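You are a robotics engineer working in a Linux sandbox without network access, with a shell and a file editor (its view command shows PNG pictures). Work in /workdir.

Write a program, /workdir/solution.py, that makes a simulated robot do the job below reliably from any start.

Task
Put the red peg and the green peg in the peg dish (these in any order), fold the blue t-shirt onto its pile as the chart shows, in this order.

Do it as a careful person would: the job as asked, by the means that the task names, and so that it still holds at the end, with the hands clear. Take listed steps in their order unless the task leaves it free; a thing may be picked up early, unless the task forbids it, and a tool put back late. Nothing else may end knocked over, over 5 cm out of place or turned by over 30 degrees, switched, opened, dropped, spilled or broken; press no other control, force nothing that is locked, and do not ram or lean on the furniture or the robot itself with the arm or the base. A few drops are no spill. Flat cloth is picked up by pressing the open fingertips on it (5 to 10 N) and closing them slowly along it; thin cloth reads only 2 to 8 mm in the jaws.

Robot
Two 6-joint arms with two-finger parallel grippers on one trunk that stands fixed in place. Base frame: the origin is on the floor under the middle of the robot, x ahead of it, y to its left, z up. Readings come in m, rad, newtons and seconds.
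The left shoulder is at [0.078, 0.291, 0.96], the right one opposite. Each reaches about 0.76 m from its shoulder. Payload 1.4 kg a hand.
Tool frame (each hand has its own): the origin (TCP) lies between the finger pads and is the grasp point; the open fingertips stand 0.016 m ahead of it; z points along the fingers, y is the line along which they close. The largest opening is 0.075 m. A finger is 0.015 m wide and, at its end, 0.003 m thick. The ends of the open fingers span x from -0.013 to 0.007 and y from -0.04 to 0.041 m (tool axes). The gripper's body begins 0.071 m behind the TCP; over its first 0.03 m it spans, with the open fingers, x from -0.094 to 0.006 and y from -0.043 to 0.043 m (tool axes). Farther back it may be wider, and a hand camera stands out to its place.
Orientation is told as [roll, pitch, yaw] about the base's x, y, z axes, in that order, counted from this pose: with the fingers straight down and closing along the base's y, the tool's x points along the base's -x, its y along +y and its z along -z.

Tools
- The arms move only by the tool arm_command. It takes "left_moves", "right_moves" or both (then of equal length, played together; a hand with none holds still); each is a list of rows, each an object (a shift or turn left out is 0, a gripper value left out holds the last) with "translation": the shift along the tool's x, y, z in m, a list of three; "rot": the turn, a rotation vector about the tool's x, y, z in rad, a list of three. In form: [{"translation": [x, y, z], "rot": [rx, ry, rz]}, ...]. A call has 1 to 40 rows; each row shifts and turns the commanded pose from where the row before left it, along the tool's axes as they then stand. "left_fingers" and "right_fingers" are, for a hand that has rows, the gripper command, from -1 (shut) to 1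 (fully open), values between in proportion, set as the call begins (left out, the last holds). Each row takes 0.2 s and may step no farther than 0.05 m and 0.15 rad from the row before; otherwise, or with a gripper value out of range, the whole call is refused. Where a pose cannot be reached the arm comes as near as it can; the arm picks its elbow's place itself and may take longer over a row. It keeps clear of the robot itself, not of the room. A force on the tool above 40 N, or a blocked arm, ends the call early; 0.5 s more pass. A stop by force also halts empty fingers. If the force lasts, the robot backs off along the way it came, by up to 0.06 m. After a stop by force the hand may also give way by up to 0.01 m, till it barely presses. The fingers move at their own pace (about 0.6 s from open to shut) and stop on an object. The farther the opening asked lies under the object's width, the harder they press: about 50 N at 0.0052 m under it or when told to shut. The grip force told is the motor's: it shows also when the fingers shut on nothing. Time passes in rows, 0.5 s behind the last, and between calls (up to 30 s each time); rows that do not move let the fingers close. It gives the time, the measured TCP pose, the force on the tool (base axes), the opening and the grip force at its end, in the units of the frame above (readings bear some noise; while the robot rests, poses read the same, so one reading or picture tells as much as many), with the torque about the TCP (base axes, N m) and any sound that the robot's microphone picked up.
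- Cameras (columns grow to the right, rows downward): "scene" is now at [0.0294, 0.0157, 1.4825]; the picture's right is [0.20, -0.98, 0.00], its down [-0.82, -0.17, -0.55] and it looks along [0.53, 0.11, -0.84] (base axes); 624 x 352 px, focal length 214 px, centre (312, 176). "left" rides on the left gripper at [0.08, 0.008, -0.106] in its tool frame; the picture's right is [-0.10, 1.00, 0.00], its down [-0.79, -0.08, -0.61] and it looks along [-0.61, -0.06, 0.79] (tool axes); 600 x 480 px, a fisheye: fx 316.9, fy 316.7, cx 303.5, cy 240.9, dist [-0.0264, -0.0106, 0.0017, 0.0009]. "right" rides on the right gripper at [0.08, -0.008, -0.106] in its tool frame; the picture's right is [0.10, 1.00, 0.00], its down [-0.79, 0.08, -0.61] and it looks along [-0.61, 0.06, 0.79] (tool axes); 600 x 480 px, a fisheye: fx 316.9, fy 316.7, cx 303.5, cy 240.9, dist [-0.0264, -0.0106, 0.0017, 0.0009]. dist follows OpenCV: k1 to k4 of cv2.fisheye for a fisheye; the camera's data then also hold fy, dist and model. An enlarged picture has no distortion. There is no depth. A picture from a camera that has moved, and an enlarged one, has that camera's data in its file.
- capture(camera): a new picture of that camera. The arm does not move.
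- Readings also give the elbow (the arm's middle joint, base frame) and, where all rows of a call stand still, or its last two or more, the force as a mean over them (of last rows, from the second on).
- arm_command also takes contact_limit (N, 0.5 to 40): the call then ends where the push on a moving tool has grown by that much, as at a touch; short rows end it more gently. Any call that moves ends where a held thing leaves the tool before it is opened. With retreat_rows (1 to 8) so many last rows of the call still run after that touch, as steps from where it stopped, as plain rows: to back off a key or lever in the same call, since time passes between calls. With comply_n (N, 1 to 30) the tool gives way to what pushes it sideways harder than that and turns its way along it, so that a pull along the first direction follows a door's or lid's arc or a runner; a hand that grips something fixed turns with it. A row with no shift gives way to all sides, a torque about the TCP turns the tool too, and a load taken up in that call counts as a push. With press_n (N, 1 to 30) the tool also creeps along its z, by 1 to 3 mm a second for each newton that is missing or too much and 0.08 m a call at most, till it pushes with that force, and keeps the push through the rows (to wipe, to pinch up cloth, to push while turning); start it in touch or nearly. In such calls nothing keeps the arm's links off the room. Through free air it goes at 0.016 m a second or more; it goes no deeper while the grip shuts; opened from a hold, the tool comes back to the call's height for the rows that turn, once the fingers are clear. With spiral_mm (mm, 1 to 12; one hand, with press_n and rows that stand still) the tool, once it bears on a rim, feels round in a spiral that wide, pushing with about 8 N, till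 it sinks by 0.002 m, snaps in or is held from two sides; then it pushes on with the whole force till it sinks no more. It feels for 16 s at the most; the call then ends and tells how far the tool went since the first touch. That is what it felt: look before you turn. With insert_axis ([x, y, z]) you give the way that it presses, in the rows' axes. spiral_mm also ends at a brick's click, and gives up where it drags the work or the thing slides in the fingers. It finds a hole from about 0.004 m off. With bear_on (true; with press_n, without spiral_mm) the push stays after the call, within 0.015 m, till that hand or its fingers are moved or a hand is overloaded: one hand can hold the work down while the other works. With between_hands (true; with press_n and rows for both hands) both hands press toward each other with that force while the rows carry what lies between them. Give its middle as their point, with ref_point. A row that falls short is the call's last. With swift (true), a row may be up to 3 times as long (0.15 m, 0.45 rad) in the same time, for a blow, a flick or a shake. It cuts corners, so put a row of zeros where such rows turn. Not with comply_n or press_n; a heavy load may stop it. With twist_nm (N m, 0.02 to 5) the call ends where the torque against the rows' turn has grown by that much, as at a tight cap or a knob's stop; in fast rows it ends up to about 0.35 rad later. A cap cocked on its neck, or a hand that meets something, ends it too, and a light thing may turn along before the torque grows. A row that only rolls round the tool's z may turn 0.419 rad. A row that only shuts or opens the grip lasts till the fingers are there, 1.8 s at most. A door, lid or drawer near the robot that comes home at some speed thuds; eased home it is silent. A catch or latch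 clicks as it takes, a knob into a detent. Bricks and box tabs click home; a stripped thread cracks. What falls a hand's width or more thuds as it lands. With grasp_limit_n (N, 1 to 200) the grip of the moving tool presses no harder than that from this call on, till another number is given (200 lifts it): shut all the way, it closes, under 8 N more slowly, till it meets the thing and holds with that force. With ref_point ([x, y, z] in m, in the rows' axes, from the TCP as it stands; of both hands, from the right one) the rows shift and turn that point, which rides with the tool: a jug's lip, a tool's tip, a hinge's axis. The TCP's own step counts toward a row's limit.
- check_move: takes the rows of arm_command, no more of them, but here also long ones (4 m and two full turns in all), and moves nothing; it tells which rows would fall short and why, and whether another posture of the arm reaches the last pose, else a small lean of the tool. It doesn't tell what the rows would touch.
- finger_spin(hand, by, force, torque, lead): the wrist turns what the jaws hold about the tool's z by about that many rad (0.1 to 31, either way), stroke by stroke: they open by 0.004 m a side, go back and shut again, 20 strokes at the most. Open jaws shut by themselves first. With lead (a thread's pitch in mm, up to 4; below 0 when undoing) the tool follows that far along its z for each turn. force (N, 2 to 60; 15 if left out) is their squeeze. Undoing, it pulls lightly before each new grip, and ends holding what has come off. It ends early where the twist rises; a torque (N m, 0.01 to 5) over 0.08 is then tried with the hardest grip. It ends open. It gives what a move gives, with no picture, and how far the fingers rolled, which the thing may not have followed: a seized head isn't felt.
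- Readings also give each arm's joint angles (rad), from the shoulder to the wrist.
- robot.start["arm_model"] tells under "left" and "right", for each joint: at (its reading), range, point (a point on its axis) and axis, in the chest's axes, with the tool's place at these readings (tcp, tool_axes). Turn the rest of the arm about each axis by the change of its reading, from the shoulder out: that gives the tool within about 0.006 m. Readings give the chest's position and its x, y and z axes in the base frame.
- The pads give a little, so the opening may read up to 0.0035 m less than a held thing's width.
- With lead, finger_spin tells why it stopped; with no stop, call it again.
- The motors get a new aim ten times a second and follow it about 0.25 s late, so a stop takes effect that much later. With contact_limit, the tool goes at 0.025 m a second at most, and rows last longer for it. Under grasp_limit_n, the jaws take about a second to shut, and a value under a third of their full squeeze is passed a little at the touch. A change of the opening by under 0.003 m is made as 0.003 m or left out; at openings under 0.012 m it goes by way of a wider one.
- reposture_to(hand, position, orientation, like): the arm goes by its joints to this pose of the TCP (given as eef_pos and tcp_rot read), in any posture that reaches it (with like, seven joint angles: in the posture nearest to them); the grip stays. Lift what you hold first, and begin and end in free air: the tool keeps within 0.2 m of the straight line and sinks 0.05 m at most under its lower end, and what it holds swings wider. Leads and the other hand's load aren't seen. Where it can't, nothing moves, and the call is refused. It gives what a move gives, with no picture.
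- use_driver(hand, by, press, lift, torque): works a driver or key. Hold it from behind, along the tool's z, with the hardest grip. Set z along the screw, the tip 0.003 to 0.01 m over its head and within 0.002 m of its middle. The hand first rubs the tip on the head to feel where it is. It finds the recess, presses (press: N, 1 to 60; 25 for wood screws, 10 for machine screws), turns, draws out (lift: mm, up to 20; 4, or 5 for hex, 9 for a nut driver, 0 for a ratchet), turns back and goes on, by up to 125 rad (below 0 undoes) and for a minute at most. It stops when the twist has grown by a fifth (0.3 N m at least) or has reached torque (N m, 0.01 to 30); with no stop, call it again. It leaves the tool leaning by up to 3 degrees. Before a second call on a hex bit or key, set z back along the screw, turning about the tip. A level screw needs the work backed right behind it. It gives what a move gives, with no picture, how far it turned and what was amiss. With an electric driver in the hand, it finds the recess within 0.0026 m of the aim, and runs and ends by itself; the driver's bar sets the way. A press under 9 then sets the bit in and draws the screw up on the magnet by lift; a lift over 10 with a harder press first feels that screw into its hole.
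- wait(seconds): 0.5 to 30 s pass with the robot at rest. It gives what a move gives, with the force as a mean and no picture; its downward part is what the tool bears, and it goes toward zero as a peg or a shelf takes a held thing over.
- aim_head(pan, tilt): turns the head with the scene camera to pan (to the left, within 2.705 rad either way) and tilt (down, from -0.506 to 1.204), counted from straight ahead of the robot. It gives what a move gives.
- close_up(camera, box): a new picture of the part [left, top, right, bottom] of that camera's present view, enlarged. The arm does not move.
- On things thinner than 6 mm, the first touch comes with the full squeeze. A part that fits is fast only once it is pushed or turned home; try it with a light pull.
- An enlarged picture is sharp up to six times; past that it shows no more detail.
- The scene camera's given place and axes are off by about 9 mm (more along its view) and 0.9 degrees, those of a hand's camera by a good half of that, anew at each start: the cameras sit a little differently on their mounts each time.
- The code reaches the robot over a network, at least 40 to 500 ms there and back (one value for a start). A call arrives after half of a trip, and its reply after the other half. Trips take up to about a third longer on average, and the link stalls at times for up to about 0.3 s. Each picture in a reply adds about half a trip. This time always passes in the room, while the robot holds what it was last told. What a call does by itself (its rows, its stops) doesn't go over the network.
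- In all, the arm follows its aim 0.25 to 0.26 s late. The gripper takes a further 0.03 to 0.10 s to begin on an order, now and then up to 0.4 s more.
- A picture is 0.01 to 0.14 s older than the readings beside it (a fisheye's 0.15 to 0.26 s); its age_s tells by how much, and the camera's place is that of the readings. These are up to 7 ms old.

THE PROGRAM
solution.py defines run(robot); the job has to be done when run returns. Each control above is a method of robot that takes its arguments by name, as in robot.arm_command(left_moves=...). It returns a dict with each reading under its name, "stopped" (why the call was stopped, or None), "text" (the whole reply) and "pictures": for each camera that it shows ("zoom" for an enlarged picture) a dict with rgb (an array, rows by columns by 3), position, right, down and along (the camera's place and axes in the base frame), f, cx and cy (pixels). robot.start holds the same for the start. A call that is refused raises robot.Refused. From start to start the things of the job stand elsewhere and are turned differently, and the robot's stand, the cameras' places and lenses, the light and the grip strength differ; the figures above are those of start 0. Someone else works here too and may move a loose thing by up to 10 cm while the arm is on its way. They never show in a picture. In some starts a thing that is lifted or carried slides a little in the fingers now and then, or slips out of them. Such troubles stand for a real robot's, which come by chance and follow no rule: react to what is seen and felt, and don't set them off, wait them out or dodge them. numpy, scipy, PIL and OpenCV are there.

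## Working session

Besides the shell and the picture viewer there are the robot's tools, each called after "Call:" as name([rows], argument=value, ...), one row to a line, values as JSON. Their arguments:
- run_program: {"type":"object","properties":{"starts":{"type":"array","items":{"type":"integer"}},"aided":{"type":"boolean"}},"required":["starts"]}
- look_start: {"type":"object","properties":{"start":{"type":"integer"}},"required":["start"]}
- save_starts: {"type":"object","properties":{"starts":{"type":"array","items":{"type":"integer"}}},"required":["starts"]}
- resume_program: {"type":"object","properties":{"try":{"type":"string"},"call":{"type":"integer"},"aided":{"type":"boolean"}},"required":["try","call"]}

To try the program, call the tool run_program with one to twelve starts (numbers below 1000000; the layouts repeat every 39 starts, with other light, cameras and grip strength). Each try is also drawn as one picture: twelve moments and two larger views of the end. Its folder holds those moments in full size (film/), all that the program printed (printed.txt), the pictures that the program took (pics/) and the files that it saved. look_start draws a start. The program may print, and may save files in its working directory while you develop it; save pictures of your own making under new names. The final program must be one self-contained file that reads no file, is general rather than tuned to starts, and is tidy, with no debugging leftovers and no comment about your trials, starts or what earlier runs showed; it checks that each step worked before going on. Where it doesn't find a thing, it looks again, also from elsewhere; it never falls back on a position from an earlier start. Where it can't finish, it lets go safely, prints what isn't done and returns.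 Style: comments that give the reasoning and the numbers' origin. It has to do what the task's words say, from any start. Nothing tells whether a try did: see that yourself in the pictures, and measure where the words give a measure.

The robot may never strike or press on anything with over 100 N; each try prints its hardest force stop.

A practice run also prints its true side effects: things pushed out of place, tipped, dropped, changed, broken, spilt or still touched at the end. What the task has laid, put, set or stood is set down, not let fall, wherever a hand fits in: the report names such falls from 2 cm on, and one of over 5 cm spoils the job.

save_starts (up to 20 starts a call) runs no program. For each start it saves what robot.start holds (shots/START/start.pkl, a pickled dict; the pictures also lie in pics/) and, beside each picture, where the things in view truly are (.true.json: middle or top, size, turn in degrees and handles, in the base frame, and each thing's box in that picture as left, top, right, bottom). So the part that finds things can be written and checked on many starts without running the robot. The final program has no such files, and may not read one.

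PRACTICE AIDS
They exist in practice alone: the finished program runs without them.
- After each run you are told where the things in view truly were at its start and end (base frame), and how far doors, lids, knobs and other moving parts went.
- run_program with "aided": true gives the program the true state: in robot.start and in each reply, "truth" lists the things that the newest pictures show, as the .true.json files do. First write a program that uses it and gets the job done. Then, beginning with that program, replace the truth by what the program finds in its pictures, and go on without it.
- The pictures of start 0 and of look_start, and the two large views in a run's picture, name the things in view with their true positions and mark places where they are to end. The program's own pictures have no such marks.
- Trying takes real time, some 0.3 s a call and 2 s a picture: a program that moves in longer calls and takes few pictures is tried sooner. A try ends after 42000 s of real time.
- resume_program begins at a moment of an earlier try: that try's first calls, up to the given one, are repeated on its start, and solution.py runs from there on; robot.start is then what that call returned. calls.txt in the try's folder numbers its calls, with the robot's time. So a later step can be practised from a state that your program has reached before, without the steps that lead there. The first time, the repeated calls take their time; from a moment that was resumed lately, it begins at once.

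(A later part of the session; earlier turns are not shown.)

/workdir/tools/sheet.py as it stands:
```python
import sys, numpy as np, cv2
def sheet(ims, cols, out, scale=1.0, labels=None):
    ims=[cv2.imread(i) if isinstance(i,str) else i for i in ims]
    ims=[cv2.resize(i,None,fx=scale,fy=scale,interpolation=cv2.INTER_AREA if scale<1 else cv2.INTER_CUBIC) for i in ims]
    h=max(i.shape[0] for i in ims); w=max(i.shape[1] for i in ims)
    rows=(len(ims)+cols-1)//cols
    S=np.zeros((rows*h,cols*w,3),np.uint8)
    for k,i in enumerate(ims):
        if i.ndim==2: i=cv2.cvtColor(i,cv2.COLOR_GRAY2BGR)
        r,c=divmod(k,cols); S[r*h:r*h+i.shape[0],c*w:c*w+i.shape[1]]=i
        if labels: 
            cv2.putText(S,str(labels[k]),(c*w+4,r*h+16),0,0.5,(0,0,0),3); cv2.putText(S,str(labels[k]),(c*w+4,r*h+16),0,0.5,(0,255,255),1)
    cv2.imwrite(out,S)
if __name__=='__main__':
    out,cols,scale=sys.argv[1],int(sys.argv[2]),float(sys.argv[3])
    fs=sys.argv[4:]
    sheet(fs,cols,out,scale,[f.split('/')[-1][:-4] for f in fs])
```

```bash
cd /workdir; cat tools/dry.py; cat emu.sh; cat p/f_pegs.py; sed -n '/ 1 t=/,/ 69 t=/p' runs/028_start13/log.txt | grep "#\|!!" | grep -v "lag mm\|fault\|mount" | cut -c1-200 | head -50
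```

```text
# kinematics only: the folding steps on ideal cloth maps
import sys,pickle,types; sys.path.insert(0,'/workdir/tools'); import prog, numpy as np
G={}; prog.use(G,'y'); globals().update({k:v for k,v in G.items() if not k.startswith('__')})
LOG=[]
def note(*a): LOG.append(a)
for k in ('look','tell','peek'): G[k]=lambda *a,**k:None
G['note']=note; G['seen_shift']=lambda *a:np.zeros(2)
LAY=pickle.load(open('/workdir/sim/layouts.pkl','rb'))
class Dry(Body):
    def __init__(s):
        s.room=Room(); s.aim=PARK.copy(); s.offsets=([np.zeros(2)],[np.zeros(2)]); s.pinched=[DOWN,DOWN]; s.w=[0.075,0.075]; s.paths=[]
    def pose(s,h): return forward(h,s.aim[h])[:2]
    def joints(s): return s.aim.copy()
    def opening(s,h): return s.w[h] or 0.004
    def force(s,h): return np.array([0,0,6.0])
    def play(s,path,hands,speed=0,opening=None,**o):
        s.paths.append(np.array(path)); 
        for h in hands: s.aim[h]=path[-1][h]
        return True
    def fingers(s,hands,opening,**o):
        for h in hands: s.w[h]=opening
    def press(s,targets,force,opening=None):
        s.lead({h:p+np.outer([0.025,0.012,0],UP) for h,p in targets.items()})
    def hand_view(s,h): return None
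    def scene(s,r=None): return None
def rect(m,a,size): return polygon(placed(CORNERS*size,np.array(m[:2],float),a))
class DBox(Box):
    def locate(s):
        s.map=s.cover=rect(s.middle,s.angle,s.size); s.body.room.put(s.name,s.map,s.top)
    def drag(s,cost):
        s.middle,s.angle=s.best_pose(cost); note('drag',s.middle,np.degrees(s.angle),float(cost(s.middle,s.angle))); s.locate()
    def push(s,cost,free): s.drag(cost)
def world(n):
    L=LAY[n]; b=Dry(); t=types.SimpleNamespace(); a,d=L['front']; t.depth=MAP_POINTS@heading(a)-d; c=L['chart']
    t.chart=rect(np.array(c[:2])+0.05*heading(c[2]),c[2],np.array([0.12,0.42])); b.room.put('chart',t.chart,TABLE+0.27)
    t.dish=rect(L['dish'],L['dish'][2],DISH_SIZE); G['Box']=DBox
    G['find_pile']=lambda b,t:DBox(b,'pile',None,PILE_SIZE,PILE_TOP,np.array(L['pile'][:2]),wrap(L['pile'][2]+np.pi/2))
    st=Stage(b,t); st.shirt=lambda h=0:st.cloth; st.cloth=np.zeros(MAP_SHAPE,bool); st.clear(); return b,st
def shape(st,hem_hand,skew,pts,shift=0.0):
    out=heading(bearing(st.out)+skew); up=-SIDE[hem_hand]*across(out); o=st.at(shift+0.008,min(0.03,np.sqrt(0.56**2-(st.middle[0]-0.135)**2)-0.48)*SIDE[hem_hand])-0.197*up
    return polygon([o+a*out+b*up for a,b in pts])
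HALF=[tuple(p) for p in PATTERN]+[(0,0.40),(-0.052,0.423),(-0.091,0.40),(-0.091,0)]
STRIP=[(0.091,0),(0.091,0.40),(0.052,0.423),(0,0.40),(-0.052,0.423),(-0.091,0.40),(-0.091,0)]
PACK=[(0.091,0.205),(0.091,0.42),(-0.091,0.42),(-0.091,0.205)]
def step(b,f):
    LOG.clear(); b.aim=PARK.copy()
    b.refusal=''
    try: f(); r=''
    except Trouble as e: r=str(e)
    fl=[a[1] for a in LOG if 'fault' in a[0]]
    return ' '.join(f'{1000*x:.0f}' if x>0.006 else '.' for x in fl)+' '+r
def run(n,hem,skew,which='tfhp'):
    skew=skew*SIDE[hem]
    b,st=world(n); G['hanging']=lambda *a:(0.3,0.3,True); out=[]
    lie=Lie(shape(st,hem,skew,HALF),st)
    if 't' in which: out.append(step(b,lambda:turn_over(b,st,lie)))
    st.cloth=lie.cloth
    if 'f' in which: out.append(step(b,lambda:fold_far_side(b,st)))
    st.cloth=shape(st,hem,skew,STRIP)
    if 'h' in which: out.append(step(b,lambda:fold_hem_up(b,st,lie)))
    st.cloth=shape(st,hem,skew,PACK)
    if 'p' in which: out.append(step(b,lambda:put_on_pile(b,st,lie.up))); out.append(str([a[1:] for a in LOG if a[0]=='drag']))
    return f'{n} x {st.middle[0]:.2f} y {st.middle[1]:.2f} a {bearing(st.out):.1f} hem {hem} skew {skew}: '+' | '.join(out)
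if __name__=='__main__':
    from multiprocessing import Pool
    jobs=[(int(n),h,s,sys.argv[1]) for n in sys.argv[3:] for h in (0,1) for s in eval(sys.argv[2])]
    for r in Pool(2).starmap(run,jobs): print(r)
#!/bin/bash
# two at a time
cd /workdir; export OMP_NUM_THREADS=1 OPENBLAS_NUM_THREADS=1; cp solution.py /tmp/sol_$$.py; export SOL=/tmp/sol_$$.py
printf '%s\n' "$@" | xargs -P2 -n1 python sim/emu.py 2>&1
# ---------------------------------------------------------------- the table and the pegs
PEG_HEIGHT, DISH_FLOOR, DISH_RIM, PILE_TOP = 0.016, TABLE + 0.004, TABLE + 0.03, TABLE + 0.042


class Table:
    """Where things are, as the head camera last saw them with the arms parked."""

    def __init__(self, body):
        self.body = body
        body.park()
        body.robot.aim_head(pan=0.0, tilt=1.0)
        self.depth = self.chart = self.pile = None
        self.survey()

    def survey(self):
        self.body.park()
        view = self.view = self.body.scene()
        cloths, self.dish = find_cloths(view), find_dish(view)
        if not cloths or self.dish is None:
            raise Trouble('the shirt or the dish is not in sight')
        room, things = self.body.room, np.any(cloths + [self.dish], 0)
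        if self.depth is None:
            self.depth = find_front(view, things)
            self.chart = find_chart(view, things, self.depth)
            room.put('chart', self.chart, TABLE + 0.27)
        self.shirt = cloths[0]
        self.pile = hull(cloths[-1]) if len(cloths) > 1 else np.zeros(MAP_SHAPE, bool)
        room.put('pile', self.pile, PILE_TOP)
        room.put('dish', self.dish & ~grown(self.dish, -0.006), DISH_RIM)

    def free_ground(self):
        """Map of the distance to the nearest thing or edge."""
        return np.minimum(distance_to(self.shirt | self.pile | self.dish | self.chart), self.depth)


def find_peg(view, colour, allowed):
    """Middle and direction of the peg of that colour within a map region, or None."""
    mask, vivid, light = view.on_level(TABLE + PEG_HEIGHT / 2, getattr(view, colour), view.vivid, view.light)
    found = parts(grown(grown(mask & allowed, 0.006), -0.006), 0.0003)
    for part in sorted(found, key=lambda part: -np.percentile(vivid[part], 90)):
        middle, size, _ = rectangle(part)
        on_table = np.percentile(light[grown(part, 0.03) & ~part], 75) > np.log(120)
        if size[0] < 0.045 and size[1] < 0.11 and on_table:
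            return middle, bearing(np.linalg.eigh(np.cov(MAP_POINTS[part].T))[1][:, 1])
    return None


def peg_route(room, peg, goals, max_tilt):
    """The best hand, and its grips on a peg and at one of some goals (point, direction, slack).

    Both grips have nearly the same tilt, so that the peg comes down level.
    """
    best = (np.inf, None)
    for hand in BOTH:
        cost, q = grips(room, hand, at_height(peg[0], TABLE), peg[1] + np.pi / 2, 0.25, max_tilt)
        for point, direction, slack in goals if len(q) else []:
            cost_to, q_to = grips(room, hand, point, direction + np.pi / 2, slack, max_tilt)
            tilt, tilt_to = (forward(hand, a)[1][:, 2, 0] for a in (q, q_to))
            total = cost[:, None] + cost_to + np.where(np.abs(tilt[:, None] - tilt_to) < 0.14, 0, np.inf)
            if total.size and total.min() < best[0]:
                i, j = np.unravel_index(np.argmin(total), total.shape)
                best = (total.min(), (hand, q[i], q_to[j]))
    return best[1]


def peg_goals(table, colour):
    """Places for a peg in the dish, and free spots on the way there for a change of hands."""
    middle, _, turn = rectangle(table.dish)
    other = find_peg(table.view, 'green' if colour == 'red' else 'red', grown(table.dish, -0.01))
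    # The pegs lie side by side, 0.022 m to either side of the dish's middle.
    ways = turn + np.pi / 2 * np.arange(4)
    if other is not None:
        ways = [min(other[1] + np.pi * np.arange(2),
                    key=lambda way: across(heading(way)) @ (other[0] - middle))]
    free = MAP_POINTS[(table.free_ground() > 0.06) & (MAP_POINTS[..., 0] > 0.24)][::41]
    spots = free[np.argsort(length(free - [0.3, 0.05]))[:40:4]]
    return ([(at_height(middle + 0.022 * across(heading(way)), DISH_FLOOR), way, 0.5) for way in ways],
            [(at_height(spot, TABLE), 0.0, np.pi / 2) for spot in spots])


def has_peg(body, hand):
    return 0.008 < body.opening(hand) < 0.024


def set_peg_down(body, hand, place):
    body.press({hand: place}, 4.0)
    body.fingers([hand], 0.032, grasp_limit_n=200)
    body.lead({hand: [place + 0.06 * UP]})


def carry_peg(body, table, colour, peg):
    """One try to bring a peg into the dish, or else to where the other hand reaches it."""
    in_dish, on_the_way = peg_goals(table, colour)
    # Look from close by, since the peg may have been moved and the head camera is 0.02 m off.
    for _ in range(3):
        for max_tilt, direct in itertools.product((0.5, 0.75), (True, False)):
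            goals = in_dish if direct else [g for g in on_the_way if length(g[0][:2] - peg[0]) > 0.15]
            if route := peg_route(body.room, peg, goals, max_tilt):
                break
        else:
            raise Trouble(f'the {colour} peg is out of reach')
        hand, grip, goal = route
        body.park([1 - hand])
        body.transit({hand: shifted(hand, grip, 0.06 * UP)}, opening=FULL_OPENING)
        planned, peg = peg, find_peg(body.hand_view(hand), colour, length(MAP_POINTS - peg[0]) < 0.15)
        note('peg', colour, planned, 'hand', hand, 'dish', bool(direct), 'seen', peg)  #dev
        if peg is None:
            return
        if length(peg[0] - planned[0]) < 0.025 and abs(wrap(peg[1] - planned[1], np.pi)) < 0.2:
            break
    low = forward(hand, grip)[0] + at_height(peg[0] - planned[0], 0.0)
    body.press({hand: low}, 5.0, opening=0.042)
    body.fingers([hand], 0.0, grasp_limit_n=25)
    body.lead({hand: [low + 0.06 * UP]}, opening=None if has_peg(body, hand) else 0.042)
    if has_peg(body, hand):
        body.transit({hand: shifted(hand, goal, 0.06 * UP)}, speed=0.24)
    if not has_peg(body, hand):
        return
    low = forward(hand, goal)[0]
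    if direct:
        dish = find_dish(body.hand_view(hand))
        note('dish', rectangle(table.dish)[0], dish is not None and rectangle(dish))  #dev
        if dish is not None and rectangle(dish)[1][0] > 0.1:
            low[:2] += rectangle(dish)[0] - rectangle(table.dish)[0]
            body.room.put('dish', dish & ~grown(dish, -0.006), DISH_RIM)
    set_peg_down(body, hand, low)


def put_pegs(body, table):
    for _ in range(10):
        reach = (table.depth > 0) & (length(MAP_POINTS) < 0.9) & ~table.chart & ~table.pile
        pegs = {colour: find_peg(table.view, colour, reach) for colour in ('red', 'green')}
        loose = [colour for colour, peg in pegs.items()
                 if peg is None or sample(distance_to(table.dish), peg[0]) > -0.008]
        if not loose:
            return
        found = [colour for colour in loose if pegs[colour]]
        if not found:
            raise Trouble(f'the {loose[0]} peg is not in sight')
        with contextlib.suppress(Blocked):
            carry_peg(body, table, found[0], pegs[found[0]])
        for hand in BOTH:
            if has_peg(body, hand):
                free = MAP_POINTS[(table.free_ground() > 0.06) & (MAP_POINTS[..., 0] > 0.28)]
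                set_peg_down(body, hand, at_height(free[np.argmin(length(free - body.tip(hand)[:2]))], TABLE))
        table.survey()
    raise Trouble('the pegs are not in the dish')


   # peg red (array([0.464, 0.303]), np.float64(2.598817261754721)) hand 0 dish True seen (array([0.47 , 0.293]), np.float64(2.570548063248036))
   # dish [0.361 0.492] (array([0.37 , 0.486]), array([0.123, 0.132]), np.float64(2.0344447163839354))
   # peg green (array([ 0.319, -0.408]), np.float64(2.5805296140211693)) hand 1 dish False seen (array([ 0.324, -0.418]), np.float64(2.546615376265871))
   # peg green (array([ 0.322, -0.405]), np.float64(2.6849374173809264)) hand 1 dish False seen (array([ 0.328, -0.417]), np.float64(2.662334232173707))
   # peg green (array([ 0.322, -0.406]), np.float64(2.684267198933737)) hand 1 dish False seen (array([ 0.327, -0.414]), np.float64(2.6599552057309244))
   # peg green (array([ 0.324, -0.403]), np.float64(2.776551468893687)) hand 1 dish False seen (array([ 0.33 , -0.412]), np.float64(2.7455410845266632))
   # peg green (array([ 0.324, -0.399]), np.float64(2.85518026688234)) hand 1 dish False seen (array([ 0.329, -0.41 ]), np.float64(2.8148765177555464))
   # peg green (array([ 0.323, -0.   ]), np.float64(-2.867630880879412)) hand 0 dish True seen (array([ 0.336, -0.008]), np.float64(-2.8660656108555465))
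   # dish [0.362 0.488] (array([0.37 , 0.482]), array([0.122, 0.13 ]), np.float64(2.034443484671931))
   # pile [ 0.424 -0.182] 1.371 misfit 0.0054
```

```bash
cd /workdir; for f in runs/028_start*/log.txt; do grep -B4 -A0 "leant on\|would meet" $f | grep -v "lag mm\|^--" | sed "s|^|${f:9:7} |" | cut -c1-200; done | grep -v "reposture\|fault" | head -120
```

```text
start10 104 t=127.7 cpu 0.2 real 87 arm_command left_moves=12 right_moves=12 swift=True
start10       l p=[ 0.283 -0.132  0.894] F=[-3.2, 5.6, -1.0] w=0.0027
start10       r p=[ 0.508 -0.137  0.894] F=[-10.5, -2.6, -2.8] w=0.003
start10       !! left hand out of reach, approached as far as the arm can: row 11 (row 11: the arm would meet the other arm; short by 0.047 m and 0.07 rad)
start10       !! right hand out of reach, approached as far as the arm can: row 11 (row 11: the arm would meet the other arm; short by 0.047 m and 0.105 rad)
start10 107 t=130.8 cpu 0.0 real 42 arm_command left_moves=5 right_moves=5
start10       l p=[ 0.277 -0.182  0.803] F=[-2.6, 4.9, 1.2] w=0.0027
start10       r p=[ 0.492 -0.189  0.796] F=[3.6, 1.3, 0.6] w=0.003
start10       !! the right forearm leant on something, up to 4 N
start13 181 t=218.3 cpu 0.2 real 84 arm_command left_moves=12 right_moves=12 swift=True
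start13       l p=[ 0.294 -0.166  0.84 ] F=[4.2, -3.9, -0.2] w=0.003
start13       r p=[ 0.589 -0.165  0.864] F=[-4.4, -1.1, 0.6] w=0.0032
start13       !! right hand out of reach, approached as far as the arm can: row 11 (row 11: the arm would meet the other arm; short by 0.03 m and 0.035 rad)
start13       !! the left forearm leant on something, up to 8 N
start13 200 t=242.5 cpu 0.0 real 69 arm_command left_moves=3 right_moves=3 swift=True
start13       l p=[0.282 0.109 0.783] F=[-2.0, 0.7, 1.7] w=0.0036
start13       r p=[ 0.292 -0.136  0.777] F=[-0.8, -0.2, 2.1] w=0.0036
start13       !! left hand out of reach, approached as far as the arm can: row 3 (row 3: the arm would meet the robot's body; short by 0.012 m and 0.209 rad)
start30  73 t=95.1 cpu 0.1 real 70 arm_command left_moves=13 right_moves=13 swift=True
start30       l p=[ 0.28  -0.016  1.045] F=[-0.1, 4.9, -2.9] w=0.0029
start30       r p=[ 0.545 -0.06   1.016] F=[6.8, 4.0, 3.5] w=0.0036
start30       !! left hand out of reach, approached as far as the arm can: row 7 (row 7: the arm would meet the other arm; short by 0.048 m and 0.122 rad)
start30  76 t=97.7 cpu 0.0 real 53 arm_command left_moves=12 right_moves=12
start30       l p=[ 0.283 -0.05   1.026] F=[0.6, 3.0, -1.8] w=0.0029
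start30       r p=[ 0.547 -0.089  0.991] F=[4.2, 2.2, 1.1] w=0.0036
start30       !! left hand out of reach, approached as far as the arm can: row 2 (row 2: the arm would meet the other arm; short by 0.016 m and 0.035 rad)
start30  80 t=103.3 cpu 0.0 real 56 arm_command left_moves=10 right_moves=10 swift=True
start30       l p=[ 0.285 -0.21   0.805] F=[-1.3, 6.0, 1.3] w=0.0029
start30       r p=[ 0.543 -0.216  0.798] F=[-3.3, -0.6, 1.3] w=0.0036
start30       !! left hand out of reach, approached as far as the arm can: row 4 (row 4: the arm would meet the robot's body; short by 0.003 m and 0.175 rad)
start30  83 t=105.9 cpu 0.0 real 35 arm_command left_moves=6 right_moves=6
start30       l p=[ 0.289 -0.211  0.806] F=[0.5, -0.3, 1.3] w=0.0029
start30       r p=[ 0.541 -0.216  0.796] F=[-4.4, -0.4, 0.8] w=0.0036
start30       !! left hand out of reach, approached as far as the arm can: row 2 (row 2: the arm would meet the robot's body; short by 0.007 m and 0.122 rad)
start30  86 t=108.3 cpu 0.0 real 24 arm_command left_moves=6 right_moves=6
start30       l p=[ 0.292 -0.211  0.806] F=[0.6, -2.2, 0.6] w=0.0029
start30       r p=[ 0.54  -0.217  0.796] F=[-3.5, -0.5, 0.1] w=0.0036
start30       !! left hand out of reach, approached as far as the arm can: row 1 (row 1: the arm would meet the robot's body; short by 0.002 m and 0.052 rad)
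start5/ 222 t=273.0 cpu 0.0 real 2 arm_command right_moves=12
start5/       r p=[ 0.295 -0.356  0.817] F=[0.2, -0.1, 0.9] w=0.0751
start5/       !! right hand out of reach, approached as far as the arm can: row 1 (row 1: the arm would meet the robot's body; short by 0.005 m and 0.0 rad)
start5/ 224 t=274.6 cpu 0.0 real 3 arm_command right_moves=8
start5/       r p=[ 0.295 -0.357  0.814] F=[-0.2, -0.4, 1.1] w=0.0751
start5/       !! right hand out of reach, approached as far as the arm can: row 1 (row 1: the arm would meet the robot's body; short by 0.025 m and 0.087 rad)
start5/ 226 t=276.2 cpu 0.0 real 2 arm_command right_moves=11
start5/       r p=[ 0.294 -0.358  0.811] F=[-1.9, 1.7, 0.1] w=0.0751
start5/       !! right hand out of reach, approached as far as the arm can: row 1 (row 1: the arm would meet the robot's body; short by 0.006 m and 0.087 rad)
start5/ 235 t=290.7 cpu 0.0 real 3 arm_command right_moves=14
start5/       r p=[ 0.293 -0.355  0.818] F=[0.4, -0.5, 1.4] w=0.0751
start5/       !! right hand out of reach, approached as far as the arm can: row 2 (row 2: the arm would meet the robot's body; short by 0.022 m and 0.017 rad)
start5/ 237 t=292.3 cpu 0.0 real 2 arm_command right_moves=8
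start5/       r p=[ 0.292 -0.355  0.815] F=[-1.8, 0.1, 1.7] w=0.0751
start5/       !! right hand out of reach, approached as far as the arm can: row 1 (row 1: the arm would meet the robot's body; short by 0.025 m and 0.122 rad)
start8/    # ROUND [np.int64(1)] area 0.039
start8/  58 t=73.8 cpu 0.1 real 94 arm_command right_moves=10 right_fingers=0.07 swift=True
start8/       r p=[0.36  0.119 0.837] F=[-5.6, -6.7, -1.4] w=0.04
start8/       !! right hand out of reach, approached as far as the arm can: row 10 (row 10: the arm would meet the other arm; short by 0.011 m and 0.0 rad)
start8/  59 t=75.2 cpu 0.0 real 37 arm_command right_moves=3 right_fingers=0.07 swift=True
start8/       r p=[0.374 0.109 0.824] F=[-4.5, -5.3, -0.3] w=0.04
start8/       !! right hand out of reach, approached as far as the arm can: row 3 (row 3: the arm would meet the other arm; short by 0.017 m and 0.052 rad)
start8/  61 t=78.5 cpu 0.1 real 88 arm_command right_moves=9 right_fingers=0.07 swift=True
start8/       r p=[0.337 0.102 0.818] F=[-4.3, -6.3, -0.7] w=0.04
start8/       !! right hand out of reach, approached as far as the arm can: row 9 (row 9: the arm would meet the other arm; short by 0.033 m and 0.105 rad)
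start8/ 180 t=224.9 cpu 0.1 real 68 arm_command left_moves=11 right_moves=11 swift=True
start8/       l p=[ 0.307 -0.066  0.996] F=[1.9, 3.8, 0.6] w=0.0032
start8/       r p=[ 0.536 -0.092  0.986] F=[-7.2, -4.2, -3.3] w=0.0032
start8/       !! left hand out of reach, approached as far as the arm can: row 8 (row 8: the arm would meet the other arm; short by 0.017 m and 0.017 rad)
start8/       !! the right forearm leant on something, up to 15 N
start8/       !! the right forearm leant on something, up to 6 N
start8/ 183 t=228.8 cpu 0.0 real 64 arm_command left_moves=8 right_moves=8
start8/       l p=[ 0.305 -0.164  0.829] F=[-2.2, 3.1, -0.7] w=0.0032
start8/       r p=[ 0.53  -0.17   0.828] F=[0.2, 0.5, 1.7] w=0.0032
start8/       !! the right forearm leant on something, up to 14 N
start8/ 200 t=251.7 cpu 0.1 real 96 arm_command left_moves=13 right_moves=13 swift=True
start8/       l p=[ 0.309 -0.049  1.069] F=[-1.2, 4.6, -4.7] w=0.003
start8/       r p=[ 0.568 -0.087  1.034] F=[-0.3, 1.2, 1.1] w=0.0043
start8/       !! left hand out of reach, approached as far as the arm can: row 9 (row 9: the arm would meet the other arm; short by 0.038 m and 0.07 rad)
start9/ 165 t=203.2 cpu 0.1 real 69 arm_command left_moves=13 right_moves=13 swift=True
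start9/       l p=[ 0.304 -0.081  0.999] F=[-2.7, 5.0, -2.7] w=0.003
start9/       r p=[ 0.541 -0.118  0.973] F=[-4.1, -1.0, -1.4] w=0.0042
start9/       !! left hand out of reach, approached as far as the arm can: row 10 (row 10: the arm would meet the other arm; short by 0.036 m and 0.035 rad)
```

```bash
cd /workdir; sed -n '/ 1[4-9] t=/,/ 34 t=/p' runs/028_start13/log.txt | grep -v "lag mm\|fault\|mount" | cut -c1-200 | head -60; ls runs/028_start13/pics | grep png | head -24 | tr '\n' ' '; cd runs/028_start13/pics; python ../../../tools/sheet.py /workdir/view/a.png 3 0.7 $(ls *_right.png | sed -n 2,7p)
```

```text
 14 t=17.7 cpu 0.0 real 3 arm_command left_moves=4 swift=True
      l p=[0.16  0.474 1.042] F=[0.5, 0.8, 1.3] w=0.0317
 15 t=None cpu 0.0 real 1 capture camera=scene
 16 t=19.8 cpu 0.5 real 5 arm_command right_moves=4 right_fingers=1.0 swift=True
      r p=[ 0.318 -0.407  0.814] F=[0.4, -0.7, 0.6] w=0.075
 17 t=None cpu 0.0 real 2 capture camera=right
   # peg green (array([ 0.319, -0.408]), np.float64(2.5805296140211693)) hand 1 dish False seen (array([ 0.324, -0.418]), np.float64(2.546615376265871))
 18 t=21.3 cpu 0.1 real 5 arm_command right_moves=4 right_fingers=0.12
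      r p=[ 0.325 -0.417  0.755] F=[-1.4, 0.2, 10.0] w=0.042
 19 t=22.5 cpu 0.0 real 5 arm_command right_moves=3 right_fingers=-1.0 grasp_limit_n=25
      r p=[ 0.325 -0.416  0.755] F=[0.8, 0.3, 6.8] w=0.0247
 20 t=23.5 cpu 0.0 real 3 arm_command right_moves=2 right_fingers=0.12
      r p=[ 0.328 -0.417  0.816] F=[-0.2, 0.9, -1.8] w=0.0416
 21 t=24.9 cpu 0.0 real 3 arm_command right_moves=4 swift=True
      r p=[ 0.161 -0.468  1.041] F=[0.6, 0.7, -0.7] w=0.0416
 22 t=None cpu 0.0 real 1 capture camera=scene
 23 t=26.9 cpu 0.5 real 4 arm_command right_moves=4 right_fingers=1.0 swift=True
      r p=[ 0.321 -0.404  0.815] F=[-1.4, 0.0, 0.6] w=0.0747
 24 t=None cpu 0.0 real 2 capture camera=right
   # peg green (array([ 0.322, -0.405]), np.float64(2.6849374173809264)) hand 1 dish False seen (array([ 0.328, -0.417]), np.float64(2.662334232173707))
 25 t=28.4 cpu 0.1 real 5 arm_command right_moves=4 right_fingers=0.12
      r p=[ 0.328 -0.415  0.755] F=[0.0, 0.7, 4.3] w=0.0521
 26 t=29.6 cpu 0.0 real 4 arm_command right_moves=3 right_fingers=-1.0 grasp_limit_n=25
      r p=[ 0.328 -0.415  0.755] F=[0.0, 0.0, 10.1] w=0.0317
 27 t=30.6 cpu 0.0 real 3 arm_command right_moves=2 right_fingers=0.12
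      r p=[ 0.331 -0.415  0.816] F=[0.4, 0.0, -1.1] w=0.0424
 28 t=32.0 cpu 0.0 real 3 arm_command right_moves=4 swift=True
      r p=[ 0.159 -0.469  1.04 ] F=[0.4, -0.4, 0.1] w=0.0424
 29 t=None cpu 0.0 real 1 capture camera=scene
 30 t=34.0 cpu 0.5 real 4 arm_command right_moves=4 right_fingers=1.0 swift=True
      r p=[ 0.321 -0.405  0.813] F=[-0.2, 0.2, 1.2] w=0.075
 31 t=None cpu 0.0 real 2 capture camera=right
   # peg green (array([ 0.322, -0.406]), np.float64(2.684267198933737)) hand 1 dish False seen (array([ 0.327, -0.414]), np.float64(2.6599552057309244))
 32 t=35.6 cpu 0.1 real 4 arm_command right_moves=4 right_fingers=0.12
      r p=[ 0.327 -0.413  0.755] F=[-0.1, 0.5, 7.7] w=0.0488
 33 t=36.8 cpu 0.0 real 4 arm_command right_moves=3 right_fingers=-1.0 grasp_limit_n=25
      r p=[ 0.327 -0.413  0.755] F=[0.1, -0.5, 6.4] w=0.0283
 34 t=37.7 cpu 0.0 real 3 arm_command right_moves=2 right_fingers=0.12
000_left.png 000_right.png 000_scene.png 003_scene.png 005_left.png 011_left.png 017_scene.png 019_right.png 025_scene.png 027_right.png 033_scene.png 035_right.png 041_scene.png 043_right.png 049_scene.png 051_right.png 062_scene.png 064_left.png 070_left.png 076_scene.png 077_zoom.png 078_zoom.png 079_zoom.png 086_zoom.png 
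```

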